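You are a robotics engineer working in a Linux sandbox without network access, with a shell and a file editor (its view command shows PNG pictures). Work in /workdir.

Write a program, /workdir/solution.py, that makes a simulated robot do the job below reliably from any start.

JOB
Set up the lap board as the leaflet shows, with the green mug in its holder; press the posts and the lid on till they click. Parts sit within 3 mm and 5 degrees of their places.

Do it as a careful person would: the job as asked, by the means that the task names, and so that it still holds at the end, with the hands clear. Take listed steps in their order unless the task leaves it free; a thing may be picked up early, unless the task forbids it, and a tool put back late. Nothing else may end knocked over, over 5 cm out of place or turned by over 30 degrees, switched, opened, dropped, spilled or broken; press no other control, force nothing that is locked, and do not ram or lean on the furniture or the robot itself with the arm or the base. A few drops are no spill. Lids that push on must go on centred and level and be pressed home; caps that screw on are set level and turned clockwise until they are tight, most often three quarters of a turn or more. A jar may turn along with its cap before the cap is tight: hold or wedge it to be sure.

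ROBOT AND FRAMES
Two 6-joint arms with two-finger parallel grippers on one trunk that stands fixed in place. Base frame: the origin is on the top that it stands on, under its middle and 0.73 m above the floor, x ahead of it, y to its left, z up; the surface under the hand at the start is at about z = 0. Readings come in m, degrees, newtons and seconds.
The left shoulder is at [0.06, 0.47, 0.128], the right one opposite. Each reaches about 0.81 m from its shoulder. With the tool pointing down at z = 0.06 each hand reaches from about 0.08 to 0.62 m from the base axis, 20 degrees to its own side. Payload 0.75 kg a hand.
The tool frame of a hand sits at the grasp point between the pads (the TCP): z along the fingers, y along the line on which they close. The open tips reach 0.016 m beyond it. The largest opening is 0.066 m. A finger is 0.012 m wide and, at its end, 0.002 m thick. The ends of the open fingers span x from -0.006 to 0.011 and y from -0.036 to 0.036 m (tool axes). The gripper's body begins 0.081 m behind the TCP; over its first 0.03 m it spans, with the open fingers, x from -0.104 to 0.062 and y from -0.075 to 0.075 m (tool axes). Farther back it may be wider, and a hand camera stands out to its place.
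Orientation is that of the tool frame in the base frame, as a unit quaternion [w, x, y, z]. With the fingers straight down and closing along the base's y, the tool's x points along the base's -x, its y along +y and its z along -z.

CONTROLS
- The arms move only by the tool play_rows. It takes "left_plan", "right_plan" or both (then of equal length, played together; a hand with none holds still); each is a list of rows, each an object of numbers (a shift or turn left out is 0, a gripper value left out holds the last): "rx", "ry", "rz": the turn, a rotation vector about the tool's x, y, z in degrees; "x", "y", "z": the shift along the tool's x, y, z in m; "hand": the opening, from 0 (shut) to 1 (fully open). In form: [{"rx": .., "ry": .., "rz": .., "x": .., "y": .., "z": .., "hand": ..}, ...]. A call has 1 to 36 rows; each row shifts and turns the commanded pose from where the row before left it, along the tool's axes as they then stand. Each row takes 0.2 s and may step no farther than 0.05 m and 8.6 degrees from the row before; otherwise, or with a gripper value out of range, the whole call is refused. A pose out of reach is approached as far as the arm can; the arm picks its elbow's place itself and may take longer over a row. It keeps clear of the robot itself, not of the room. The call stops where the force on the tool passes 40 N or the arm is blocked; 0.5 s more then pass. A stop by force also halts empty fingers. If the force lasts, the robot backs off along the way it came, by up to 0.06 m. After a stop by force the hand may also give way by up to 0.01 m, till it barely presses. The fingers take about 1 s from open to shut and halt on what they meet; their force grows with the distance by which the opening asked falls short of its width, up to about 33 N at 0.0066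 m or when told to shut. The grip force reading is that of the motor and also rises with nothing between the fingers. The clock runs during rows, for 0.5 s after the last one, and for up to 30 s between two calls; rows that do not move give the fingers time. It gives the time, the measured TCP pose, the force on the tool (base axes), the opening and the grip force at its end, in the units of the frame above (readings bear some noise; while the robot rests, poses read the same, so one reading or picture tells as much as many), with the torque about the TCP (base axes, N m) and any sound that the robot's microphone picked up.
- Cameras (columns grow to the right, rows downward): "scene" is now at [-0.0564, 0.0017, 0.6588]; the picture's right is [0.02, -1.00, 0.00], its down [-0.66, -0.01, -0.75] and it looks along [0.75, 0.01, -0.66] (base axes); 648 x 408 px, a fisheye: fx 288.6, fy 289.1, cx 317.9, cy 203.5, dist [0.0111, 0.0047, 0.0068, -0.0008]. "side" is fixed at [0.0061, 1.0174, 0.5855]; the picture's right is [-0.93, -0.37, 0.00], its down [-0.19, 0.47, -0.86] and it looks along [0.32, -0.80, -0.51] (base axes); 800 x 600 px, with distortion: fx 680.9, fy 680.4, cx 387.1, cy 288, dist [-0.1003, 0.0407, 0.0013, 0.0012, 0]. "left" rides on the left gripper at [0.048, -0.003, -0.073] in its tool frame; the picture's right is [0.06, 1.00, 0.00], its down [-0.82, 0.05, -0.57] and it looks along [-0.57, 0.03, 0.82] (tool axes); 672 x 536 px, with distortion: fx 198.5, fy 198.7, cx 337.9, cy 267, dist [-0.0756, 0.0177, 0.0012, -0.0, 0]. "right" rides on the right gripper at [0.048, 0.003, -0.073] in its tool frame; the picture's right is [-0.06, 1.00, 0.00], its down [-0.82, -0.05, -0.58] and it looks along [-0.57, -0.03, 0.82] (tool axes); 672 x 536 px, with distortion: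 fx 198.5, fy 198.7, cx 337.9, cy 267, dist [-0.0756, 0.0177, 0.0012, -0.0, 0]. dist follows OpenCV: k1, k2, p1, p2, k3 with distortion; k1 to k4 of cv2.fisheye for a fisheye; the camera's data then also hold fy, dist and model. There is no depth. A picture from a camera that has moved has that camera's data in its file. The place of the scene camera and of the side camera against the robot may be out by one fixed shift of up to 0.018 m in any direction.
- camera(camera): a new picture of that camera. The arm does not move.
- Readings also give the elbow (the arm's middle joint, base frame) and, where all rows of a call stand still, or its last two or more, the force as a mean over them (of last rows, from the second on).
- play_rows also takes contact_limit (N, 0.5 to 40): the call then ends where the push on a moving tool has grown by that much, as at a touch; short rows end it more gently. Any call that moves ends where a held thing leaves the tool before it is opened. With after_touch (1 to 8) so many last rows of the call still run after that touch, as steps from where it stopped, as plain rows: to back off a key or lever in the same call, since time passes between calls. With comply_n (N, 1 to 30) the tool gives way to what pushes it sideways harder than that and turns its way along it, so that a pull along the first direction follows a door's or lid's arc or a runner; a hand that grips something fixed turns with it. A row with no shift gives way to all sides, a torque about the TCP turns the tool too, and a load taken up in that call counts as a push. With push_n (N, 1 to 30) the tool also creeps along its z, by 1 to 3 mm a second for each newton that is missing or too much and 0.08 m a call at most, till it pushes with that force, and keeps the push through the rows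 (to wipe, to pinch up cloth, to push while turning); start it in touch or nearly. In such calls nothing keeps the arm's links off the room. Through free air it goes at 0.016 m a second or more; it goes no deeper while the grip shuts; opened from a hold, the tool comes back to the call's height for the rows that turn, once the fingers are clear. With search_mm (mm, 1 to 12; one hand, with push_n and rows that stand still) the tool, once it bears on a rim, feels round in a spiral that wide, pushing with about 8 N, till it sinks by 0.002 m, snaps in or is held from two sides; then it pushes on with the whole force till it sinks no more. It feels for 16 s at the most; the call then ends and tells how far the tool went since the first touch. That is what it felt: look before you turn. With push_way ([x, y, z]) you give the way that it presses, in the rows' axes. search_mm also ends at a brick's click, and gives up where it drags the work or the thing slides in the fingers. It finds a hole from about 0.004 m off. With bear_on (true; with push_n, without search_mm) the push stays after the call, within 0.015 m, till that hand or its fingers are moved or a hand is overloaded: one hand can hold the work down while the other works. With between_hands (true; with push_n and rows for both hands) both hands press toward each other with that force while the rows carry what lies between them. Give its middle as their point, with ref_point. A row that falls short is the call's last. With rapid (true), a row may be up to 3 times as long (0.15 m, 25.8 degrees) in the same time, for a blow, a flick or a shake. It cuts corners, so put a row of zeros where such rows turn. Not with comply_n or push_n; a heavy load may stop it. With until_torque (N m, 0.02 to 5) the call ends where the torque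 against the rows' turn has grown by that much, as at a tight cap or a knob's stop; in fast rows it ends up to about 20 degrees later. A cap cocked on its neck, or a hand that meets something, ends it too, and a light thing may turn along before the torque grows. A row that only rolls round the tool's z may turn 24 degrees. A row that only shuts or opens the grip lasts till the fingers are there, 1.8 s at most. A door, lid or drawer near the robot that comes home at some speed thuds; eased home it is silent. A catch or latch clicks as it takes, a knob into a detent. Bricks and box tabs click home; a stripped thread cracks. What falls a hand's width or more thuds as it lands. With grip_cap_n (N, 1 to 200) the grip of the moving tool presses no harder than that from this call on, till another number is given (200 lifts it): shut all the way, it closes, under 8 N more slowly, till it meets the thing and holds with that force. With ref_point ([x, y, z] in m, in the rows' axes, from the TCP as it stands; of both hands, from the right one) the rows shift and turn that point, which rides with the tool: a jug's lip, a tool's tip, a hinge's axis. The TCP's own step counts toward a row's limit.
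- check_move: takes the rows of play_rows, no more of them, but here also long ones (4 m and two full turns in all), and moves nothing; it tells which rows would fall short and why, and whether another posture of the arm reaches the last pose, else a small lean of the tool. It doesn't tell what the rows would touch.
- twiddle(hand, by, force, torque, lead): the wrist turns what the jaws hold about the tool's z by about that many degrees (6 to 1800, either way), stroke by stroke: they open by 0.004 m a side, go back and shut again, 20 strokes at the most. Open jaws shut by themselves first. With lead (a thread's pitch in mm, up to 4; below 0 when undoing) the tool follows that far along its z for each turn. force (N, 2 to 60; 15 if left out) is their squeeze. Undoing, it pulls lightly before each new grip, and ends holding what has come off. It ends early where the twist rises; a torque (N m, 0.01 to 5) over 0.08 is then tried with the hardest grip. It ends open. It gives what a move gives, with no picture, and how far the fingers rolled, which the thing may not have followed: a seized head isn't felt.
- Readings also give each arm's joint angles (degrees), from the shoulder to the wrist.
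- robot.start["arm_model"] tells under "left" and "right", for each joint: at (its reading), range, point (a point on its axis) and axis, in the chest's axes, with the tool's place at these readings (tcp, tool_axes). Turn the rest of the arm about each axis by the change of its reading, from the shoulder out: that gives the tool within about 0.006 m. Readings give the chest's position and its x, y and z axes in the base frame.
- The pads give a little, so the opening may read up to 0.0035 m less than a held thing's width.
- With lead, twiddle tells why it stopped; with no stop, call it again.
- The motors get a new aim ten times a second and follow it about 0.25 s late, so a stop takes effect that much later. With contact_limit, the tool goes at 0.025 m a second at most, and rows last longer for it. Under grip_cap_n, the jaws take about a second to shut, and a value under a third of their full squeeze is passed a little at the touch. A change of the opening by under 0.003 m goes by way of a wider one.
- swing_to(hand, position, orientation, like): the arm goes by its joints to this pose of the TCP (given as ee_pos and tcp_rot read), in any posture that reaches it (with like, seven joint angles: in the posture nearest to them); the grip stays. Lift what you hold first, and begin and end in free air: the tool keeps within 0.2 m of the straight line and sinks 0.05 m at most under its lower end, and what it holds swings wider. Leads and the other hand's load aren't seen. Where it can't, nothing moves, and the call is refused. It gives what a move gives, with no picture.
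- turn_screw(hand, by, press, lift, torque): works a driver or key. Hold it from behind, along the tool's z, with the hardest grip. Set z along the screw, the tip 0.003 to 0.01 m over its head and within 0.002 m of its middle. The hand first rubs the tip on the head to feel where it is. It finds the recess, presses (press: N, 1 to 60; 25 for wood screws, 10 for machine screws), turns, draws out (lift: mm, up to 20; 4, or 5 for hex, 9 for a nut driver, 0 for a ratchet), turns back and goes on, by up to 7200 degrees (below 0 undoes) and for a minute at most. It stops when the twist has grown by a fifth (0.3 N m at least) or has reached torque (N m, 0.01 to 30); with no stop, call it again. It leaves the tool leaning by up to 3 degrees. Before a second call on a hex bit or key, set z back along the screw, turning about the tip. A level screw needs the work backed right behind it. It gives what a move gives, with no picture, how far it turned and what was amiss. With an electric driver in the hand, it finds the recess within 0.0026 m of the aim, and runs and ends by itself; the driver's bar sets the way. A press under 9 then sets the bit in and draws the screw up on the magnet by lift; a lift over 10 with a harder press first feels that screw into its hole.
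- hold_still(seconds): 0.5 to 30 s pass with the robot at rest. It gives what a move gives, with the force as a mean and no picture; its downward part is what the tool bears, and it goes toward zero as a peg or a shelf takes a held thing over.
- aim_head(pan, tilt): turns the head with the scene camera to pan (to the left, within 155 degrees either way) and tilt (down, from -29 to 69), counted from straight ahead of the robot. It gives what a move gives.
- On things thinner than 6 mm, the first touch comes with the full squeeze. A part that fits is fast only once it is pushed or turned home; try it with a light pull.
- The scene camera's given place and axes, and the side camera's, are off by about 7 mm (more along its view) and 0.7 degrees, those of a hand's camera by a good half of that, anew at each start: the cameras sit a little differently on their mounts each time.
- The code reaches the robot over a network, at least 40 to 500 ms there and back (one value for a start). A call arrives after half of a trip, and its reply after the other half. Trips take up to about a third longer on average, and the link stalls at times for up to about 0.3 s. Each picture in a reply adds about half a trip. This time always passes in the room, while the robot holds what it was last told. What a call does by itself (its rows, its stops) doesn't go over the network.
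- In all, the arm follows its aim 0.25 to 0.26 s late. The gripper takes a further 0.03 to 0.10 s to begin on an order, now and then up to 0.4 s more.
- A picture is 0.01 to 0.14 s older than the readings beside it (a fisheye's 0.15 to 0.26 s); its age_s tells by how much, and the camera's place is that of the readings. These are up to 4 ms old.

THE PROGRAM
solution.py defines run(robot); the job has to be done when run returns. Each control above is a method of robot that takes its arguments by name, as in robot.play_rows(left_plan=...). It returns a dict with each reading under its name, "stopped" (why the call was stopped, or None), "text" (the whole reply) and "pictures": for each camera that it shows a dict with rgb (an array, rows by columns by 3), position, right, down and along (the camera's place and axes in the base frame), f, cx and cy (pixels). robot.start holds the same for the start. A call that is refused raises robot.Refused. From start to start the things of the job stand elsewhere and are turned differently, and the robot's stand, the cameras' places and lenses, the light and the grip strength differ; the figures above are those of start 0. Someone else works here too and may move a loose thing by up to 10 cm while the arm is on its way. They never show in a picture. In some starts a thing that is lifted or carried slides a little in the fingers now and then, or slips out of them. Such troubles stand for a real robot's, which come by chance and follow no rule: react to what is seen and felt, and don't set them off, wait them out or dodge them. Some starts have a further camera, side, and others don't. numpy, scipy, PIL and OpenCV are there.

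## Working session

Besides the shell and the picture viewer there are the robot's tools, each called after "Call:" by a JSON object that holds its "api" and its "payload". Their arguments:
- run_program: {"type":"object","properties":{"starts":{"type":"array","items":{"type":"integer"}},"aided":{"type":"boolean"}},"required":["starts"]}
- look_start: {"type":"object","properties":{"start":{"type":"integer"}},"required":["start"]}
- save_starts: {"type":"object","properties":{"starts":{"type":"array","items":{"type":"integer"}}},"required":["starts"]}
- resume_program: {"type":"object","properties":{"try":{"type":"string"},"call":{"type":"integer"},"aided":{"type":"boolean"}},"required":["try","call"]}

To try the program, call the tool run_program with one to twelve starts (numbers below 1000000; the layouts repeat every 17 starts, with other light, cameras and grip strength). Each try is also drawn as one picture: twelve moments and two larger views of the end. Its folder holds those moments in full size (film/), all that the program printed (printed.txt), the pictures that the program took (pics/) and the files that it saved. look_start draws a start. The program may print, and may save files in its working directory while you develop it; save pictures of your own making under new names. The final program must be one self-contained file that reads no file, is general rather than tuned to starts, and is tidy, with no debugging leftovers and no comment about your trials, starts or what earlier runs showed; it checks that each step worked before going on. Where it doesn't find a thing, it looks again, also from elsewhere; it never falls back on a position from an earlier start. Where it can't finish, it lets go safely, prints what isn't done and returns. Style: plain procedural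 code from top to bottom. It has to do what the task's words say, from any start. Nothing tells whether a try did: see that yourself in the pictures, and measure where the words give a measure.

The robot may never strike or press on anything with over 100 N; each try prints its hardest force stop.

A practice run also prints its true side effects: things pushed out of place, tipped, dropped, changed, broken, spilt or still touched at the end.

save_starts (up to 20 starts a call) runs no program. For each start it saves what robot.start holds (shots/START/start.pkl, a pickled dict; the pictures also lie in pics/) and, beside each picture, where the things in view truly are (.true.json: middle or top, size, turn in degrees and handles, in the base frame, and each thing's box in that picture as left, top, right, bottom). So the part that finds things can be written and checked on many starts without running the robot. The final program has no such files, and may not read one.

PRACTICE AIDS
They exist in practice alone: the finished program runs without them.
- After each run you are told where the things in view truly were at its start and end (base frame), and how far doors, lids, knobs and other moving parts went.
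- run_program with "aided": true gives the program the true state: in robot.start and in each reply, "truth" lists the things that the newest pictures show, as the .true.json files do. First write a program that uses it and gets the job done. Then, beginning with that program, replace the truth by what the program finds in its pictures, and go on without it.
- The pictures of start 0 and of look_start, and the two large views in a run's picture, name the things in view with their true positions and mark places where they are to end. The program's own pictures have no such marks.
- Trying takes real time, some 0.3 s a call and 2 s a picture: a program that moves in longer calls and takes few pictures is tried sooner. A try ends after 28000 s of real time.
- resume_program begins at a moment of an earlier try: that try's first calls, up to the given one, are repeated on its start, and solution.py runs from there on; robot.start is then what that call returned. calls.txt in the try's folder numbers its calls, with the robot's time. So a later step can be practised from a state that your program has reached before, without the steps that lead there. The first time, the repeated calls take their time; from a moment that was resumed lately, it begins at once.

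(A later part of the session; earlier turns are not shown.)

```bash
cd /workdir && ls && wc -l src/* && cat src/a_base.py src/b_things.py src/c_arm.py
```

```text
dev
pics
runs
shots
solution.py
src
start0
tmp
  136 src/a_base.py
   54 src/b_things.py
   83 src/c_arm.py
  229 src/d_vision.py
  187 src/e_plan.py
  122 src/f_motion.py
  247 src/g_look.py
  359 src/h_work.py
 1417 total
"""Sets up the lap board: pad, posts, ring, mug, lid, straw, pill cup, bowl and spoon.

The scene camera finds the things. The hand cameras calibrate the arms on the board, and then
measure each part before it is gripped, in the fingers and in its place.
Lengths are in mm and angles in degrees, except in the robot's own calls.
"""
from contextlib import suppress
from types import SimpleNamespace as Record

import cv2
import numpy as np
from numpy.linalg import inv, norm
from scipy.optimize import least_squares
from scipy.spatial.transform import Rotation


class Trouble(Exception):
    """A step did not go as it should."""


# ---------------------------------------------------------------- poses

def pose(x=0, y=0, z=0, rx=0, ry=0, rz=0):
    """The 4 x 4 pose with this shift and rotation vector; arrays give arrays of poses."""
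    v = np.stack(np.broadcast_arrays(x, y, z, rx, ry, rz), -1).astype(float)
    T = np.tile(np.eye(4), v.shape[:-1] + (1, 1))
    turns = Rotation.from_rotvec(v[..., 3:].reshape(-1, 3), degrees=True)
    T[..., :3, :3] = turns.as_matrix().reshape(v.shape[:-1] + (3, 3))
    T[..., :3, 3] = v[..., :3]
    return T


def unpose(T):
    """The shift and the rotation vector of a pose."""
    return np.concatenate([T[..., :3, 3], Rotation.from_matrix(T[..., :3, :3]).as_rotvec(degrees=True)], -1)


def apply(T, points):
    return np.atleast_2d(points) @ np.swapaxes(T[..., :3, :3], -1, -2) + T[..., None, :3, 3]


def unit(v):
    return v / (norm(v, axis=-1, keepdims=True) + 1e-12)


def dot(a, b):
    return (a * b).sum(-1)


def angle(a, b):
    return np.degrees(np.arccos(np.clip(dot(a, b), -1, 1)))


def ramp(value, zero, one):
    return np.clip((value - zero) / (one - zero), 0, 1)


# ---------------------------------------------------------------- shapes

# Colours as hue, its tolerance, and the least and most saturation.
HUES = dict(wood=(36, 9, 0.2, 0.62), yellow=(46, 7, 0.56, 1), orange=(22, 9, 0.52, 1), red=(1, 10, 0.3, 1),
            blue=(220, 15, 0.35, 1), green=(115, 35, 0.11, 0.7), pink=(333, 14, 0.18, 0.7))
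RGB = dict(table=(130, 130, 130), unseen=(100, 100, 100), steel=(170, 170, 170), white=(225, 225, 225),
           black=(36, 36, 36), wood=(205, 170, 115), yellow=(205, 170, 35), orange=(200, 90, 20),
           red=(160, 28, 25), blue=(35, 75, 160), green=(120, 165, 120), pink=(190, 100, 135))
COLOUR = Record(**{name: i for i, name in enumerate(RGB)})
PALETTE = np.array(list(RGB.values()), float)


def swept(colours, profile, at=(0, 0), half=(0, 0), n=64):
    """A profile of (radius, height) swept round a point or, with half, round a rectangle."""
    r, z = np.array(profile, float).T
    if half[0]:
        a = np.radians(np.add.outer([0, 90, 180, 270], np.linspace(0, 90, n // 4))).ravel()
    else:
        a = np.arange(n) * 2 * np.pi / n
    corners = np.repeat([[1, 1], [-1, 1], [-1, -1], [1, -1]], n // 4, 0) * half
    xy = (corners[:, None] * (r > 0)[:, None] + np.c_[np.cos(a), np.sin(a)][:, None] * r[:, None]) + at
    return colours, np.dstack([xy, np.tile(z, (n, 1))])


def solid(colour, profile, **where):
    return swept(colour, [(0, profile[0][1])] + profile + [(0, profile[-1][1])], **where)


def hoop(colours, profile, **where):
    return swept(colours, profile[-1:] + profile + profile[:1], **where)


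def mesh(*pieces):
    """Corners, four-sided faces, and edges (two corners and two faces each) of swept pieces."""
    corners, faces, edges, colours, piece = [], [], [], [], []
    for k, (names, grid) in enumerate(pieces):
        n, m = grid.shape[:2]
        v = sum(map(len, corners)) + np.arange(n * m).reshape(n, m)
        f = sum(map(len, faces)) + np.arange(n * (m - 1)).reshape(n, m - 1)
        w = np.roll(v, -1, 0)
        corners.append(grid.reshape(-1, 3))
        faces.append(np.stack([v[:, :-1], w[:, :-1], w[:, 1:], v[:, 1:]], -1).reshape(-1, 4))
        edges.append(np.stack([v[:, :-1], v[:, 1:], f, np.roll(f, 1, 0)], -1).reshape(-1, 4))
        edges.append(np.stack([v[:, 1:-1], w[:, 1:-1], f[:, :-1], f[:, 1:]], -1).reshape(-1, 4))
        colours.append(np.resize([getattr(COLOUR, name) for name in names.split()], f.size))
        piece.append(np.full(f.size, k))
    return Record(corners=np.vstack(corners), faces=np.vstack(faces), edges=np.vstack(edges),
                  colours=np.concatenate(colours), piece=np.concatenate(piece))


def spread_points(shape, count, colour=None):
    """Points spread evenly over a mesh's faces of one colour; the first is the most central."""
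    faces = shape.faces if colour is None else shape.faces[shape.colours == colour]
    quads = shape.corners[faces]
    s, t = np.meshgrid(np.linspace(0, 1, 3), np.linspace(0, 1, 17))
    shares = np.stack([(1 - s) * (1 - t), s * (1 - t), s * t, (1 - s) * t], -1).reshape(-1, 4)
    points = (shares @ quads).reshape(-1, 3)
    chosen = [norm(points - (points.min(0) + points.max(0)) / 2, axis=1).argmin()]
    far = np.full(len(points), np.inf)
    while len(chosen) < count:
        far = np.minimum(far, norm(points - points[chosen[-1]], axis=1))
        chosen.append(far.argmax())
    return points[chosen]


def fingers(opening):
    """The two fingers in the tool's frame: their ends exactly, the rest generously."""
    pieces = []
    for side in (1, -1):
        for colour, cuts in (('black', [(-45, -21.1, 21.4, 4.9, 26), (16, -1.6, 8.4, 0, 1.8)]),
                             ('unseen', [(-80, -20, 22, 4, 45), (-42, -22, 22, 4.2, 46), (-22, -9, 17, 4, 42),
                                         (-12, -6, 13, 4, 14)])):
            grid = np.array([[(x0, y0, z), (x1, y0, z), (x1, y1, z), (x0, y1, z)] for z, x0, x1, y0, y1 in cuts])
            ends = np.tile(grid.mean(1, keepdims=True), (1, 4, 1))
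            grid = np.concatenate([ends[:1], grid, ends[-1:]]).swapaxes(0, 1)
            pieces.append((colour, ((grid + [0, opening / 2, 0]) * [1, side, 1])[::side]))
    return mesh(*pieces)


# ---------------------------------------------------------------- the things

TOP = 18
HOLDER, CUP_RIM, BOWL_RIM, SLOT = (98, 12), (-2, 70), (-100, 35), (-105, -72)
LUGS = [(57 * np.cos(a), 57 * np.sin(a)) for a in np.radians([90, 210, 330])]


def rim(at, inner, outer, height):
    top = TOP + height
    profile = [(outer, TOP), (outer, top - 0.6), (outer - 0.6, top), (inner + 1.75, top), (inner, top - 1.75),
               (inner, TOP)]
    return hoop('unseen unseen white white white unseen unseen', profile, at=at)


def kind(colour, pieces, bulk, period=0, lying=()):
    """A kind of thing. Its bulk is a list of rounded boxes: x, y, half length, half width, radius, foot, top.
    It looks the same when turned by period (0: by any angle), and may lie tipped by the angles in lying."""
    shape, colour = mesh(*pieces), getattr(COLOUR, colour)
    return Record(colour=colour, shape=shape, bulk=np.array(bulk, float), period=period, lying=lying,
                  marks=spread_points(shape, 48, colour), skin=spread_points(shape, 70))


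KINDS = dict(
    leaflet=kind('white', [('white', apply(pose(ry=27), solid('white', [(0.5, 0), (0.5, 297)],
                                                               half=(1, 210), n=8)[1]))],
                 [(100 + z / 4, 0, 98 - z / 4, 210, 3, 0, z + 8) for z in range(0, 270, 15)], period=360),
    board=kind('wood', [solid('wood', [(25, 3), (25, TOP)], half=(155, 85), n=32),
                        rim(BOWL_RIM, 46.5, 51, 8), rim(CUP_RIM, 17.35, 21.8, 9), rim(HOLDER, 30.3, 34.7, 5),
                        hoop('unseen unseen white unseen unseen', [(2.3, TOP), (2.3, 25.8), (0.1, 25.8), (0.1, TOP)],
                             at=SLOT, half=(52.4, 15.05), n=8)],
               [(0, 0, 155, 85, 25, 0, TOP)], period=360),
    block=kind('wood', [solid('wood', [(2, 0), (2, 45)], half=(24, 24), n=12)], [(0, 0, 24, 24, 2, 0, 45)], period=90),
    bowl=kind('red', [solid('red', [(42.5, 0), (56, 45.6)])],
              [(0, 0, 0, 0, 50, 0, 23), (0, 0, 0, 0, 56, 23, 46)], lying=[180]),
    mug=kind('green', [solid('green', [(31.5, 0), (41, 125)])],
             [(0, 0, 0, 0, 36, 0, 60), (0, 0, 0, 0, 41, 60, 125)], lying=[85.6, 180]),
    ring=kind('yellow', [hoop('yellow', [(47.3, 0), (47.3, 16), (40, 16), (38, 14), (38, 2), (40, 0)])]
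              + [solid('yellow', [(11.4, 0), (11.4, 16)], at=at, n=32) for at in LUGS],
              [(0, 0, 0, 0, 48, 0, 16)] + [(*at, 0, 0, 12, 0, 16) for at in LUGS], period=120),
    pad=kind('blue', [solid('blue', [(29, 0), (29, 11)])], [(0, 0, 0, 0, 29, 0, 11)]),
    cup=kind('orange', [solid('orange', [(15, 0), (19.9, 38)])], [(0, 0, 0, 0, 20, 0, 38)], lying=[82.6, 180]),
    straw=kind('pink', [solid('pink', [(3.85, 0), (3.85, 190)], n=24)], [(0, 0, 0, 0, 5, 0, 190)], lying=[90]),
    lid=kind('white', [solid('white', [(37, 0), (38, 7), (42.3, 7), (42.3, 10), (12, 10), (12, 31)])],
             [(0, 0, 0, 0, 43, 0, 10), (0, 0, 0, 0, 12, 0, 31)], lying=[180, 145]),
    spoon=kind('black', [solid('black', [(0.1, 0), (2.8, 1.2), (4, 4), (4, 20), (2.8, 22.8), (0.1, 24)],
                               half=(45.5, 8.8), n=16),
                         solid('steel', [(0.5, 11), (0.5, 13)], at=(70, 0), half=(20, 4), n=8),
                         ('steel', solid('steel', [(10, 6), (18, 13)], n=24)[1] * [1.5, 1, 1] + [112, 0, 0])],
               [(0, 0, 46, 9, 4, 0, 25), (95, 0, 27, 0, 18, 0, 16)], period=360),
    post=kind('black', [solid('black', [(9.8, 0), (9.8, 56), (8, 58)], n=32),
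                        solid('steel', [(4, 58), (4, 74), (2.5, 79)], n=12)],
              [(0, 0, 0, 0, 10, 0, 58), (0, 0, 0, 0, 5, 0, 79)], lying=[90]))


# ---------------------------------------------------------------- the arms' geometry

SIDES = dict(left=1, right=-1)
LOWEST = np.array([-170, -98, 26, -165, 12, -170])
HIGHEST = np.array([170, 66, 172, 165, 122, 170])
UPPER_ARM, FOREARM, HAND = np.hypot(60, 300), 300, 199.7
PINCH = np.array([3.4, 0, 11])

# Balls (x, y, z, radius) that cover a finger, the rest of the hand, the forearm and the upper arm.
FINGER_BALLS = np.array([(0, 1, 14, 2), (7, 1, 14, 2), (-2, 3.5, 5, 3.5), (8, 3.5, 5, 3.5), (-4, 6.5, -5, 5),
                         (8, 6.5, -5, 5), (-6, 9.5, -17, 8), (9, 9.5, -17, 8), (-7, 18, -36, 15), (7, 18, -36, 15),
                         (3, 29, -42, 18), (2, 24, -64, 23)])
HAND_BALLS = np.array([(x, y, -96, 22) for x in (-15, 15) for y in (-60, -30, 0, 30, 60)]
                      + [(53, 0, -81, 16), (-86, 0, -122, 32), (-45, 0, -132, 22), (0, 0, -135, 35),
                         (0, 0, -168, 38), (0, 0, -200, 38)])
FOREARM_BALLS = np.array([(0, 0, z, 25 if 90 < z < 170 else 45) for z in range(0, 290, 35)])
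UPPER_BALLS = np.array([(0, 0, z, 48 if z < 50 or z > 250 else 30) for z in range(300, -1, -50)])

# The arms' bases and the head's pole as rounded boxes, and the zones that the robot won't let its hands into.
FIXTURES = np.array([(60, y, 0, 0, r, 0, top) for y in (470, -470) for r, top in ((108, 12), (74, 85), (62, 170))]
                    + [(-70, y, 50, 35, 10, 0, 70) for y in (470, -470)]
                    + [(x, 0, 0, 0, r, 0, top) for x, r, top in ((0, 52, 75), (-15, 42, 180), (-65, 60, 560))], float)
KEEP_OUT = np.array([(x, y, a, b, r, 0, 86) for y in (470, -470) for x, a, b, r in ((60, 0, 0, 116), (-70, 50, 35, 10))])

# The wall behind the table, and the room that things on the tables to either side may take.
BEYOND = np.array([(1240, 0, 500, 2000, 10, 0, 2000)] + [(0, y, 2000, 500, 10, 0, 100) for y in (1220, -1220)])


def shoulder(arm):
    return np.array([60, 470 * SIDES[arm.name], 128])


def links(arm, q):
    """The poses of the upper arm, the forearm and the tool at joint angles q."""
    q = np.moveaxis(np.asarray(q, float), -1, 0)
    upper = arm.stand @ pose(*shoulder(arm), rz=q[0]) @ pose(ry=q[1])
    fore = upper @ pose(60, 0, 300, ry=q[2])
    return upper, fore, fore @ pose(z=FOREARM, rz=q[3]) @ pose(ry=q[4]) @ pose(z=HAND, rz=q[5])


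def joints(arm):
    return arm.reading + arm.offsets


def tool(arm, q=None):
    return links(arm, joints(arm) if q is None else q)[2]


def solve_joints(arm, T):
    """The joint angles for tool poses T; a pose out of reach gives a straight elbow."""
    T = inv(arm.stand) @ T
    x, y, z = np.moveaxis(T[..., :3, 3] - HAND * T[..., :3, 2] - shoulder(arm), -1, 0)
    far = np.clip(np.sqrt(x * x + y * y + z * z), 10, UPPER_ARM + FOREARM - 0.01)
    bend = np.arccos((far ** 2 - UPPER_ARM ** 2 - FOREARM ** 2) / (2 * UPPER_ARM * FOREARM))
    rise = np.arccos((far ** 2 + UPPER_ARM ** 2 - FOREARM ** 2) / (2 * far * UPPER_ARM))
    crook = np.arctan2(60, 300)
    q = np.degrees([np.arctan2(y, x), np.arctan2(np.hypot(x, y), z) - rise - crook, bend + crook])
    M = inv(pose(rz=q[0]) @ pose(ry=q[1] + q[2])) @ T
    wrist = np.degrees([np.arctan2(M[..., 1, 2], M[..., 0, 2]), np.arccos(np.clip(M[..., 2, 2], -1, 1)),
                        np.arctan2(M[..., 2, 1], -M[..., 2, 0])])
    return np.stack([*q, *wrist], -1)


def leeway(arm, q):
    """How far the joints stay inside their ranges."""
    return np.minimum(q - arm.offsets - LOWEST, HIGHEST - q + arm.offsets).min(-1)


def jacobian(arm, q, point):
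    """How a point of the tool shifts, and how the tool turns, for a degree of each joint."""
    T, moved = tool(arm, q), tool(arm, q + 0.01 * np.eye(6))
    turns = Rotation.from_matrix(moved[:, :3, :3] @ T[:3, :3].T).as_rotvec(degrees=True)
    return np.c_[apply(moved, point)[:, 0] - apply(T, point), turns].T / 0.01


def arm_balls(arm, q, opening):
    """The middles and radii of the balls that cover an arm, the fingers' first."""
    finger = FINGER_BALLS + [0, opening / 2, 0, 0]
    groups = np.vstack([finger, finger * [1, -1, 1, 1], HAND_BALLS]), FOREARM_BALLS, UPPER_BALLS
    middles = [apply(T, balls[:, :3]) for T, balls in zip(links(arm, q)[::-1], groups)]
    return np.concatenate(middles, -2), np.vstack(groups)[:, 3]
```

```bash
cd /workdir && cat src/d_vision.py
```

```text
# ---------------------------------------------------------------- pictures

TABLE = np.stack(np.meshgrid(np.arange(-50., 710, 4), np.arange(-640., 641, 4), 0.), -1).reshape(-1, 3)


def project(view, points):
    """The pixels of points that are given in the camera's frame."""
    lens, k = view.lens, view.lens['dist']
    x, y, z = np.moveaxis(points, -1, 0)
    if lens['model'] == 'fisheye':
        r = np.hypot(x, y) + 1e-9
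        t = np.arctan2(r, z)
        scale = t * np.polyval([k[3], k[2], k[1], k[0], 1], t * t) / r
        u, v = x * scale, y * scale
    else:
        x, y = x / np.maximum(z, 0.1), y / np.maximum(z, 0.1)
        r2 = np.minimum(x * x + y * y, 9)
        scale = np.polyval([k[4], k[1], k[0], 1], r2) + 2 * (k[2] * y + k[3] * x) * (r2 < 9)
        u, v = x * scale + k[3] * r2, y * scale + k[2] * r2
    return np.stack([u * lens['f'] + lens['cx'], v * lens['fy'] + lens['cy']], -1)


def in_picture(view, pixels):
    return ((pixels > 6) & (pixels < np.array(view.image.shape[1::-1]) - 7)).all(-1)


def nearest(view, pixels):
    """Rows and columns for indexing a picture."""
    whole = np.clip(pixels + 0.5, 0, np.array(view.image.shape[1::-1]) - 1).astype(int)
    return whole[..., 1], whole[..., 0]


def paint(view, mask, points):
    """Marks the pixels that the hull of some points in the room covers."""
    points = apply(inv(view.T), points)
    pixels = project(view, points[unit(points)[:, 2] > 0.25])
    if len(pixels) > 2:
        cv2.fillConvexPoly(mask, cv2.convexHull(np.round(pixels).astype(np.int32)), 1)


def make_view(picture, T, balls, arm):
    """Balances a picture, rates each pixel for each colour and masks the robot."""
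    image = picture['rgb'].astype(np.float32)
    greys = image[::4, ::4].reshape(-1, 3)
    greys = np.vstack([greys[(greys.min(1) > 60) & (greys.max(1) < 245)], PALETTE[:1]])
    cast = unit(PALETTE[0])
    for tolerance in (0.14, 0.07, 0.04):
        off = norm(unit(greys) - cast, axis=1)
        chosen = greys[off <= max(tolerance, off.min())]
        cast = unit(np.median(unit(chosen), 0))
    image *= unit(PALETTE[0]) / cast * 130 / np.clip(np.percentile(chosen.mean(1), 35), 95, 170)
    hue, saturation, value = cv2.split(cv2.cvtColor(image, cv2.COLOR_RGB2HSV))
    like = np.ones((len(RGB),) + hue.shape, np.float32)
    like[COLOUR.black] = ramp(value, 85, 50)
    like[COLOUR.white] = ramp(value, 90, 200) * ramp(saturation, 0.33, 0.15)
    for name, (middle, tolerance, least, most) in HUES.items():
        like[getattr(COLOUR, name)] = (ramp(abs((hue - middle + 180) % 360 - 180), 1.6 * tolerance, tolerance)
                                       * ramp(saturation, least - 0.06, least + 0.06)
                                       * ramp(saturation, most + 0.08, most) * ramp(value, 25, 45))
    view = Record(lens=picture, T=T, image=image, like=like, arm=arm, robot=np.zeros(hue.shape, np.uint8))
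    globe = unit(np.array(list(np.ndindex(3, 3, 3))) - 1.)
    for middle, radius in zip(*balls):
        paint(view, view.robot, middle + globe * (radius + 12))
    for x, y, a, b, radius, foot, top in FIXTURES[:-1]:
        paint(view, view.robot, swept('', [(radius, foot), (radius, top)], (x, y), (a, b), 16)[1].reshape(-1, 3))
    return view


def facing(shape, T):
    """A mesh in the camera's frame: corners, faces, their normals, and planes (below 0: facing the camera)."""
    corners = apply(T, shape.corners)
    quads = corners[shape.faces]
    normals = np.cross(quads[:, 2] - quads[:, 0], quads[:, 3] - quads[:, 1])
    return corners, quads, normals, dot(normals, quads.mean(1))


def cast_rays(rays, bodies):
    """How far each ray goes, the colour that it meets, and on which of the bodies."""
    depth, colour, owner = np.full(len(rays), 9000.), np.zeros(len(rays), int), np.full(len(rays), -1)
    for body, (shape, T) in enumerate(bodies):
        ways = unit(apply(T, shape.corners))
        middle = unit(ways.mean(0))
        cone = (ways @ middle).min()
        near = np.flatnonzero(rays @ middle >= (cone if cone > 0.1 else -1))
        if not len(near):
            continue
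        _, quads, normals, planes = facing(shape, T)
        front = np.flatnonzero(planes < -1e-6)
        sides = np.cross(quads[front], np.roll(quads[front], -1, 1))
        i, j = np.nonzero((rays[near] @ sides[:, 1].T <= 0) & (rays[near] @ sides[:, 3].T <= 0))
        inside = (dot(rays[near[i], None], sides[j, ::2]) <= 1e-9).all(1)
        i, j = near[i[inside]], front[j[inside]]
        far = planes[j] / np.minimum(dot(rays[i], normals[j]), -1e-9)
        np.minimum.at(depth, i, far)
        first = far <= depth[i]
        colour[i[first]], owner[i[first]] = shape.colours[j[first]], body
    return depth, colour, owner


def outline(view, bodies):
    """Points on the first body's visible outline: where on the body, which way is out, and the colours in and out."""
    shape, T = bodies[0]
    focal = view.lens['f']
    corners, quads, _, planes = facing(shape, T)
    shown = ((planes < -1e-6) & (shape.colours != COLOUR.unseen))[shape.edges[:, 2:]]
    edges = np.vstack([shape.edges[shown[:, 0] & ~shown[:, 1]][:, :3],
                       shape.edges[shown[:, 1] & ~shown[:, 0]][:, [0, 1, 3]]])
    lengths = norm(unit(corners[edges[:, 0]]) - unit(corners[edges[:, 1]]), axis=1) * focal
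    ends = np.cumsum(lengths)
    marks = np.arange(0.5, lengths.sum(), np.clip(lengths.sum() / 200, 1.5, 4))
    which = np.searchsorted(ends, marks)
    a, b = corners[edges[which, 0]], corners[edges[which, 1]]
    share = (ends[which] - marks) / lengths[which]
    weight_a, weight_b = share * norm(b, axis=1), (1 - share) * norm(a, axis=1)
    points = (a * weight_a[:, None] + b * weight_b[:, None]) / (weight_a + weight_b)[:, None]
    out = unit(np.cross(a, b))
    out *= -np.sign(dot(out, quads[edges[which, 2]].mean(1)))[:, None]
    pixels = project(view, points)
    rays = np.vstack([unit(points) + out * step / focal for step in (-0.7, 1.2, 3)])
    depth, colour, owner = (found.reshape(3, -1) for found in cast_rays(rays, bodies))
    own = shape.colours[edges[which, 2]]
    ways = unit(project(view, points + 0.1 * unit(b - a)) - pixels)[:, ::-1] * [1, -1]
    ways *= np.sign(dot(ways, project(view, points + 0.1 * out) - pixels))[:, None]
    seen = (in_picture(view, pixels) & (points[:, 2] > 10) & (view.robot[nearest(view, pixels)] == 0)
            & (owner[0] == 0) & (colour[0] == own) & (colour[1] != own) & (colour[2] == colour[1])
            & (depth[1:] > norm(points, axis=1) - 4).all(0))
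    return apply(inv(T), points)[seen], ways[seen], own[seen], colour[1, seen]


def find_edges(view, pixels, ways, inner, outer, reach):
    """How far out from each pixel the picture has an edge between the two colours, and how much that counts."""
    steps = np.arange(-reach - 3, reach + 3.1, 0.5)
    lines = pixels[:, None] + steps[:, None] * ways[:, None]
    aside = ways[:, None, ::-1] * [1, -1]
    colours = sum(cv2.remap(view.image, (lines + k * aside).astype(np.float32), None, cv2.INTER_LINEAR,
                            borderMode=cv2.BORDER_REPLICATE) for k in (-1, 0, 1)) / 3
    by_light = (inner <= COLOUR.black) | (outer == COLOUR.black)
    contrast = unit(np.where(by_light[:, None], PALETTE[inner] - PALETTE[outer],
                             unit(PALETTE[inner]) - unit(PALETTE[outer])))
    level = dot(colours, contrast[:, None])
    fall = np.where(by_light[:, None], (level[:, 4:-6] - level[:, 6:-4]) / 2, level[:, 3:-7] - level[:, 7:-3])
    fall = np.where((inner == COLOUR.steel)[:, None], abs(fall) * 0.7, fall)
    like = view.like[(inner[:, None],) + nearest(view, lines)]
    fitting = ramp(np.maximum(like[:, :-10], like[:, 3:-7]), 0, 0.4) * (1 - 0.7 * like[:, 10:] * ~by_light[:, None])
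    merit = (fall * fitting)[:, 1:-1] * (fall[:, 1:-1] >= fall[:, :-2]) * (fall[:, 1:-1] > fall[:, 2:])
    steps, each = steps[6:-6], np.arange(len(pixels))
    best = np.argmax(np.sqrt(np.maximum(merit, 0)) * np.exp(-0.5 * (steps / reach) ** 2), 1)
    near = colours[each[:, None], best[:, None] + np.arange(1, 12)]
    change = dot(near[:, :-2] - near[:, 2:], unit(near[:, 2] - near[:, 8])[:, None])
    peak = change.max(1)
    change = np.maximum(change - 0.45 * peak[:, None], 0)
    shift = steps[best] + change @ np.arange(-2, 2.1, 0.5) / (change.sum(1) + 1e-9)
    return shift, (merit[each, best] > 3.2) * np.clip(peak / 45, 0.3, 1) * np.where(inner == COLOUR.steel, 0.1, 1)


def fit_outline(view, shape, T, others, about, spread, reach):
    """Moves a mesh from pose T until its outline lies on the picture's edges. spread tells how far it may
    shift and turn in the frame about, and reach how many pixels off the edges may lie at first.
    The fit tells the count of outline points in sight, and the share of them that lie on edges."""
    to_camera = inv(view.T)
    others = [(other, to_camera @ at) for other, at in others]
    before, after = to_camera @ about, inv(about) @ T
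    prior = np.diag(1 / np.r_[spread, 0.2] ** 2)
    x = np.zeros(7)
    for reach in [r for r in (60, 45, 32, 24, 18, 13, 10, 7, 5, 4, 3, 2, 2) if r <= reach]:
        points, ways, inner, outer = outline(view, [(shape, before @ pose(*x[:6]) @ after)] + others)
        if len(points) < 12:
            return Record(T=T, share=0, count=0, score=0)
        nudged = x[:6] + 0.01 * np.vstack([np.zeros(6), np.eye(6)])
        pixels = project(view, apply(before @ pose(*nudged.T) @ after, points))
        shift, weight = find_edges(view, pixels[0], ways, inner, outer, reach)
        slopes = np.c_[dot(pixels[1:] - pixels[0], ways).T / 0.01, np.ones(len(points))]
        miss = shift - x[6]
        for _ in range(6):
            trust = weight / (1 + (miss / (reach / 4)) ** 2) / (0.4 + reach / 5) ** 2
            firmness = slopes.T @ (slopes * trust[:, None]) + prior
            step = np.linalg.solve(firmness, slopes.T @ (trust * (shift - x[6])) - prior @ x)
            miss = shift - x[6] - slopes @ step
        x += step
    worth = np.where(inner == COLOUR.steel, 0.15, 1)
    met, count = worth @ ((weight > 0) & (abs(miss) < 1.2)), worth.sum()
    view.shown = pixels[0], weight, miss  #dbg
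    return Record(T=about @ pose(*x[:6]) @ after, share=met / count, count=count, score=met / (count + 8),
                  firmness=firmness)


def score(fit):
    return fit.score


def stances(kind, lying):
    """The ways in which a thing can rest on a level surface at the origin."""
    if lying:
        tips = [(tip, yaw) for tip in kind.lying for yaw in range(0, 360 if tip < 180 else 1, 10)]
    else:
        tips = [(0, yaw) for yaw in range(0, kind.period or 1, 10)]
    turned = [pose(rz=yaw) @ pose(ry=tip) for tip, yaw in tips]
    return [pose(z=-apply(T, kind.shape.corners)[:, 2].min() * lying) @ T for T in turned]


def sightings(view, kind, poses, spots, taken):
    """Puts each of the poses on each of the spots, and gives those, best first, that have most of the
    thing's colour inside its outline and least around it. Pixels that are taken count for neither."""
    like = view.like[kind.colour] * (taken == 0)
    compass = unit(np.array([(np.cos(a), np.sin(a)) for a in np.radians(range(0, 360, 30))]))
    scores, found = [], []
    for T in poses:
        marks = apply(T, kind.marks)
        pixels = project(view, apply(inv(view.T), spots + [0, 0, marks[0, 2]]))
        chosen = spots[in_picture(view, pixels) & (like[nearest(view, pixels)] > 0.45)]
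        chosen = chosen[np.random.default_rng(0).permutation(len(chosen))[:30000 // len(poses)]] - marks[0] * [1, 1, 0]
        pixels = project(view, apply(inv(view.T), chosen[:, None] + marks))
        hull = np.take_along_axis(pixels, (pixels @ compass.T).argmax(1)[..., None], 1)
        hull += 3.5 * compass + 0.08 * (hull - hull.mean(1, keepdims=True))
        around = np.hstack([hull + share * (np.roll(hull, 1, 1) - hull) for share in (0, 0.33, 0.67)])
        lengths = np.tile(norm(np.roll(hull, 1, 1) - hull, axis=-1), 3)
        pixels += 1.2 * unit(pixels.mean(1, keepdims=True) - pixels)
        scores.append(like[nearest(view, pixels)].mean(1) - dot(like[nearest(view, around)], lengths) / lengths.sum(1))
        found.append(np.tile(T, (len(chosen), 1, 1)))
        found[-1][:, :3, 3] += chosen
    scores, found = np.concatenate(scores), np.concatenate(found)
    places = apply(found, kind.marks[:4])
    best = []
    while len(best) < 8 and len(scores) and scores.max() > 0.12:
        best.append(found[scores.argmax()])
        scores[norm(places - places[scores.argmax()], axis=-1).max(1) < 0.25 * norm(np.ptp(kind.marks, axis=0))] = 0
    return best
```

```bash
cd /workdir && cat src/e_plan.py src/f_motion.py
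```

```text
# ---------------------------------------------------------------- planning

def grips(height, tilts, radius=0, lean=0, bearings=(0,), along=0):
    """Tool poses in a part's frame that pinch it across its middle or, with a radius, across its wall."""
    return np.array([pose(rz=bearing) @ pose(along, radius, height, rx=-lean) @ pose(rz=flip) @ pose(ry=180 - tilt)
                     @ pose(*-PINCH) for bearing in bearings for flip in (0, 180)[:2 if radius or along else 1]
                     for tilt in range(-tilts, tilts + 1, 5)])


def part(grips, width, opening, depth, base='board', seat=TOP, click=0, play=0, wobble=(1, 6, 1)):
    """How a part is handled: its grips and their width, the opening to come with, how deep it goes in, what it
    is set on and how high, the hardest push (N) for its click, how far off the middle it may be let go where
    nothing centres it, and how far it may turn in the fingers."""
    release = max(width + 10, 21)
    return Record(**locals())


PARTS = dict(
    pad=part(grips(10, 30), 58, 66, 5, play=2),
    post=part(grips(38, 130), 20, 44, 12, click=22),
    ring=part(grips(8, 35, 42.6, bearings=(35, 60, 85)), 9, 30, 22, seat=76, wobble=(4, 4, 4)),
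    mug=part(grips(110, 45, 39, 4), 3, 24, 64, seat=29, play=1.2, wobble=(4, 4, 6)),
    lid=part(grips(19, 40), 24, 46, 8, 'mug', 118, click=30),
    straw=part(grips(172, 110), 8, 34, 145, 'lid', -114),
    cup=part(grips(26, 140), 39, 60, 9, play=2),
    bowl=part(grips(31, 35, 51, 15), 3, 24, 8, play=1.3, wobble=(4, 4, 6)),
    spoon=part(np.vstack([grips(17, 60, along=x) for x in (-20, 10, 25, 39)] + [grips(12, 60, along=64)]),
               26, 38, 8, play=1.3))

PARKED = np.array([0, -30, 90, 0, 108, 0.])


def box_gaps(points, boxes):
    """How far points lie outside the nearest of some rounded boxes."""
    gaps = np.inf
    for x, y, a, b, radius, foot, top in boxes:
        aside = np.hypot(np.maximum(abs(points[..., 0] - x) - a, 0), np.maximum(abs(points[..., 1] - y) - b, 0)) - radius
        over = np.maximum(points[..., 2] - top, foot - points[..., 2])
        gaps = np.minimum(gaps, np.hypot(np.maximum(aside, 0), np.maximum(over, 0))
                          + np.minimum(np.maximum(aside, over), 0))
    return gaps


def room(w, middles, radii, but, ease):
    """The least gap between some balls and everything but one thing. Gaps under fingertips count ease times."""
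    ease = np.where(radii < 4, ease, 1)
    gaps = box_gaps(middles, np.vstack([FIXTURES, BEYOND])) - radii
    gaps = np.minimum(gaps, (middles[..., 2] - radii) * ease)
    for thing in w.things:
        if thing is not but:
            gap = box_gaps(apply(inv(thing.T), middles), thing.kind.bulk) - radii
            gaps = np.minimum(gaps, gap * ease if thing.name == 'board' else gap)
    return gaps.min(-1)


def clearance(w, arm, q, opening, but=None, load=None, ease=1):
    """The least gap around the arm at joint angles q, with the points of its load in the tool's frame."""
    middles, radii = arm_balls(arm, np.stack([q, q - arm.offsets]), opening)
    (middles, as_read), radii = middles[..., :-3, :], radii[:-3]
    allowed = (box_gaps(apply(inv(arm.stand), as_read), KEEP_OUT) - radii).min(-1)
    if load is not None:
        middles = np.concatenate([middles, apply(tool(arm, q), load)], -2)
        radii = np.r_[radii, np.full(len(load), 4)]
    return np.minimum(room(w, middles, radii, but, ease), 2 * allowed + 2)


def load_of(arm):
    return apply(arm.hold, arm.held.kind.skin) if arm.held else None


def effort(w, arm, poses, rise, opening, but, slack=0):
    """How awkward it is to come down by rise on each of some tool poses; infinite where it can't be done.
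    A lying straw is so thin that the fingertips must be let go down to the table."""
    heights = np.linspace(7 * (but.name == 'straw'), rise, 3)
    q = np.stack([solve_joints(arm, pose(z=z) @ poses) for z in heights], -2)
    spare = leeway(arm, q).min(-1) + min(slack, 3)
    able = (spare > 0) & (np.ptp(q, axis=-2).max(-1) < 70) & (abs(q[..., 0, 0]) < 125)
    able &= norm(apply(poses, [0, 0, -HAND])[..., 0, :2] - shoulder(arm)[:2], axis=-1) > 105
    cost = np.full(able.shape, np.inf)
    if able.any():
        gap = clearance(w, arm, q[able], opening, but, ease=5).min(-1) + slack
        q, tilt = q[able][:, 0], angle(poses[able][:, :3, 2], [0, 0, -1])
        cost[able] = (np.where(gap > 2, (18 / np.maximum(gap, 2)) ** 2, np.inf) + 6 / (spare[able] + 1.5)
                      + (q[:, 3] / 70) ** 2 + (q[:, 5] / 200) ** 2 + (tilt / 25) ** 2
                      + sum(6 * ramp(norm(q - failed, axis=1), 40, 10) for failed in arm.failures))
    return cost


def symmetries(thing):
    return pose(rz=np.arange(0, 360, thing.kind.period or 10))


def fallen(T):
    return T[2, 2] < 0.7


def pick_opening(thing, T):
    """A fallen part may lie close to others, and a touch can't tip it."""
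    return PARTS[thing.name].release if fallen(T) else PARTS[thing.name].opening


def way_in(thing, T):
    """The pose of a part, drawn out to where the hand comes down for it: before the mouth of a fallen mug."""
    return T @ pose(z=30) if thing.name == 'mug' and fallen(T) else T


def pick_rise(thing):
    return 70 if thing.name in ('post', 'straw') else 50


def in_sight(arm, hold):
    """Tells whether the hand camera sees the foot of a part that is held in this way."""
    return angle(unit(apply(inv(arm.mount) @ hold, [0, 0, -10])[..., 0, :]), [0, 0, 1]) < 54


def pick_effort(w, arm, thing, T, held):
    """How awkward some grips are on a part at the pose T.
    When a fallen part can't be had otherwise, the fingers may wedge in beside it."""
    slack = 4 * np.clip(len(arm.failures) - 1, 0, 2) * (T is thing.T and fallen(T))
    return np.max([effort(w, arm, each @ held, pick_rise(thing), pick_opening(thing, T), thing, slack)
                   for each in np.unique([T, way_in(thing, T)], axis=0)], 0)


def least_effort(w, thing, T):
    held = symmetries(thing)[:, None] @ PARTS[thing.name].grips
    return min(pick_effort(w, arm, thing, T, held).min() for arm in w.arms)


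def plan_move(w, arm, thing, start, goal):
    """The cost of moving a part with this arm, and the tool's pose on the part for it."""
    part = PARTS[thing.name]
    held = symmetries(thing)[:, None] @ part.grips
    placing = effort(w, arm, goal @ held, part.depth + 20, part.release, thing).min(0)
    held, placing = held[:, placing < np.inf], placing[placing < np.inf]
    if not len(placing):
        return np.inf, None
    aslant = abs(start @ held)[..., 2, 1] - abs(held[..., 2, 1]) > 0.15
    lever = norm(apply(held, PINCH)[..., 0, :2], axis=-1)
    skewed = (abs(inv(held)[..., 1, 3]) > 20) & (abs(held[..., 2, 0]) > 0.53)
    cost = (pick_effort(w, arm, thing, start, held) + placing + 50 * aslant + 40 * skewed
            + 8 * ~in_sight(arm, inv(held)) + (lever / 35) ** 4 + (held[..., 2, 0] > 0.05))
    return cost.min(), held[np.unravel_index(cost.argmin(), cost.shape)] if cost.min() < np.inf else None


def least_cost(w, thing, start, goal):
    return min(plan_move(w, arm, thing, start, goal)[0] for arm in w.arms)


def raised(arm, q, rise):
    """Joint angles with the tool that much higher, drawn in and tipped as far as the arm needs."""
    T = pose(z=rise) @ tool(arm, q)
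    wrist = apply(T, [0, 0, -HAND])[0] - shoulder(arm)
    most = np.sqrt(max(595 ** 2 - wrist[2] ** 2, 200 ** 2))
    T[:2, 3] -= unit(wrist[:2]) * (norm(wrist[:2]) - np.clip(norm(wrist[:2]), 140, most))
    return np.clip(solve_joints(arm, T), LOWEST + arm.offsets, HIGHEST + arm.offsets)


def between(arm, a, b, step):
    """Joint angles from a (left out) to b, by which the tool moves step mm, or a fifth as many degrees, at most."""
    way = tool(arm, np.linspace(a, b, 9))
    changes = unpose(inv(way[:-1]) @ way[1:]).reshape(8, 2, 3)
    length = max((norm(changes, axis=-1) * [8, 44]).max(), abs(b - a).max() * 5)
    return np.linspace(a, b, int(length / step) + 2)[1:]


def plan_path(w, arm, goal):
    """The corners of a clear way to the joint angles goal."""
    start, load = joints(arm), load_of(arm)
    ends = []
    for q in (start, goal):
        ends += [q] + [raised(arm, q, rise) for rise in (35, 70, 120, 190)] + [np.r_[q[0], PARKED[1:5], q[5]]]
    ends = np.array(ends)
    here, there = clearance(w, arm, ends[[0, 6]], arm.opening, arm.held, load)
    allowed = min(8, here - 2, max(there - 2, -3))
    costs = np.zeros((12, 12))
    for i, j in zip(*np.triu_indices(12, 1)):
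        if i < 6 <= j or i in (0, 6):
            way = between(arm, ends[i], ends[j], 25)
            gaps = clearance(w, arm, way, arm.opening, arm.held, load)
            costs[i, j] = 6 + len(way) + (np.maximum(35 - gaps, 0) ** 2).sum() / 30 if gaps.min() > allowed else np.inf
    total = costs[0, :6, None] + costs[:6, 6:] + costs[6, 6:]
    if total.min() == np.inf:
        raise Trouble('there is no clear way for the %s arm' % arm.name)
    i, j = np.unravel_index(total.argmin(), total.shape)
    return [ends[k] for k in dict.fromkeys([i, 6 + j, 6]) if k]


# ---------------------------------------------------------------- moving

# For each joint: N mm per degree, and the degrees by which friction holds it back.
STIFFNESS = np.radians([77, 225, 215, 47, 80, 47]) * 1000
STICTION = np.array([0.24, 0.58, 0.44, 0.08, 0.13, 0.27])


def read(w, reply):
    """Takes in a reply: the joint angles, refined by the finer reading of the TCP, the openings and clicks."""
    for arm in w.arms:
        side = SIDES[arm.name]
        q = np.delete(reply[arm.name + '_joint angles'], 2) * [-side, 1, 1, -side, 1, -side]
        slopes = jacobian(arm, q, [0, 0, 0])[:3]
        miss = apply(arm.stand, np.multiply(reply[arm.name + '_ee_pos'], 1000))[0] - tool(arm, q)[:3, 3]
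        arm.reading = q + slopes.T @ np.linalg.solve(slopes @ slopes.T + 3 * np.eye(3), miss)
        arm.opening = reply[arm.name + '_opening'] * 1000
        arm.force = np.array(reply[arm.name + '_ft_force'])
    w.clicked |= 'snap' in reply['text'] or 'click' in reply['text']


def sag(arm, q):
    """How far the arm's weight draws the joints from their command."""
    upper, fore, hand = np.sin(np.radians(np.cumsum(q[[1, 2, 4]]) + [11, 0, 0]))
    return arm.bias + [0, 0.85 * upper + 0.55 * fore + 0.07 * hand, 0.55 * fore + 0.07 * hand, 0, 0.2 * hand, 0]


def guess_command(arm):
    """At the start and after a stop, the command from which rows count is only roughly known."""
    arm.command, arm.anchored = arm.reading - sag(arm, arm.reading), False


def anchor(w, arm):
    """Sets the command to a known pose where the arm is."""
    guess_command(arm)
    T = inv(arm.stand) @ tool(arm, arm.command)
    with suppress(w.robot.Refused):
        read(w, w.robot.swing_to(hand=arm.name, position=(T[:3, 3] / 1000).tolist(),
                                 orientation=np.roll(Rotation.from_matrix(T[:3, :3]).as_quat(), 1).tolist()))
        arm.anchored = True


def send(w, arm, rows, **options):
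    reply = w.robot.play_rows(**{arm.name + '_plan': rows}, **options)
    read(w, reply)
    if reply['stopped'] or 'out of reach' in reply['text']:
        guess_command(arm)
        raise Trouble(reply['stopped'] or 'the %s arm fell short' % arm.name)


def play(w, arm, commands):
    """Takes the command through a list of joint angles."""
    commands = np.vstack([between(arm, a, b, 45) for a, b in zip([arm.command] + commands, commands)])
    for some in np.array_split(commands, (len(commands) + 35) // 36):
        poses = tool(arm, np.vstack([arm.command, some]))
        steps = unpose(inv(poses[:-1]) @ poses[1:]) / [1000, 1000, 1000, 1, 1, 1]
        send(w, arm, [dict(zip(('x', 'y', 'z', 'rx', 'ry', 'rz'), step)) for step in steps.tolist()])
        arm.command = some[-1]


def follow(w, arm, way, free=True):
    """Moves through a list of joint angles, leading by sag and friction. In free air it learns from the miss."""
    leads = STICTION * np.clip(np.diff([joints(arm), *way], axis=0) / 0.04, -1, 1)
    play(w, arm, [q - arm.offsets - sag(arm, q) + lead for q, lead in zip(way, leads)])
    arm.bias = np.clip(arm.bias + free * 0.35 * np.clip(joints(arm) - way[-1], -1, 1), -2, 2)


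def glide(w, arm, T, step=12, free=True):
    """Moves the tool in a straight line to the pose T, slowing down towards it."""
    now = tool(arm)
    change = unpose(inv(now) @ T)
    count = int(max(norm(change[:3]) / step, norm(change[3:]) / 3)) + 2
    shares = 1 - np.linspace(1, 0, count + 1)[1:] ** 1.5
    follow(w, arm, solve_joints(arm, now @ pose(*np.outer(change, shares))), free)


def travel(w, arm, goal):
    """Moves to the joint angles goal by a clear way."""
    if not arm.anchored and clearance(w, arm, joints(arm), arm.opening, arm.held) > 30:
        anchor(w, arm)
    corners = [joints(arm)] + plan_path(w, arm, goal)
    way = np.vstack([between(arm, a, b, 30 if arm.held else 40) for a, b in zip(corners, corners[1:])])
    follow(w, arm, way)


def settle(w, arm, T, point, tolerance):
    """Nudges the tool until a point of it is where the pose T has it. The wrist alone makes fine corrections."""
    scale = np.array([tolerance, tolerance, 1.6, 1.2, 1.2, 1.5])
    for allowed in [1] * 5 + [1.2, 1.4, 1.6, 1.8, 2, 2.5, 3]:
        q, now = joints(arm), tool(arm)
        miss = np.r_[(apply(T, point) - apply(now, point))[0], unpose(T @ inv(now))[3:]] / scale
        if max(norm(miss[:2]), abs(miss[2:]).max()) < allowed:
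            return
        if arm.force[2] > 13 or norm(arm.force) > 25:
            break
        slopes = jacobian(arm, q, point) / scale[:, None]
        step = np.r_[0, 0, 0, np.linalg.lstsq(slopes[:, 3:], miss, rcond=None)[0]]
        if abs(miss - slopes @ step).max() > 0.8 * allowed:
            step = np.linalg.solve(slopes.T @ slopes + 0.05 * np.eye(6), slopes.T @ miss)
        follow(w, arm, q + np.outer([0.5, 0.9], step))
    raise Trouble('the %s hand does not get to its place' % arm.name)


def press(w, arm, T, point, forces):
    """Bears down on a point of the tool, which is held up at the pose T, with one force (N) after the other."""
    q = solve_joints(arm, T)
    give = np.degrees(jacobian(arm, q, point)[2]) / STIFFNESS
    play(w, arm, [q - arm.offsets - sag(arm, q) - force * give for force in forces])


def set_fingers(w, arm, opening):
    send(w, arm, [{'hand': min(opening / 66, 1)}])


def rise(w, arm, height):
    follow(w, arm, [raised(arm, joints(arm), z) for z in np.linspace(0, height, int(height / 15) + 2)[1:]])


def park(w, arm):
    if abs(joints(arm) - PARKED).max() > 12:
        travel(w, arm, PARKED)
```

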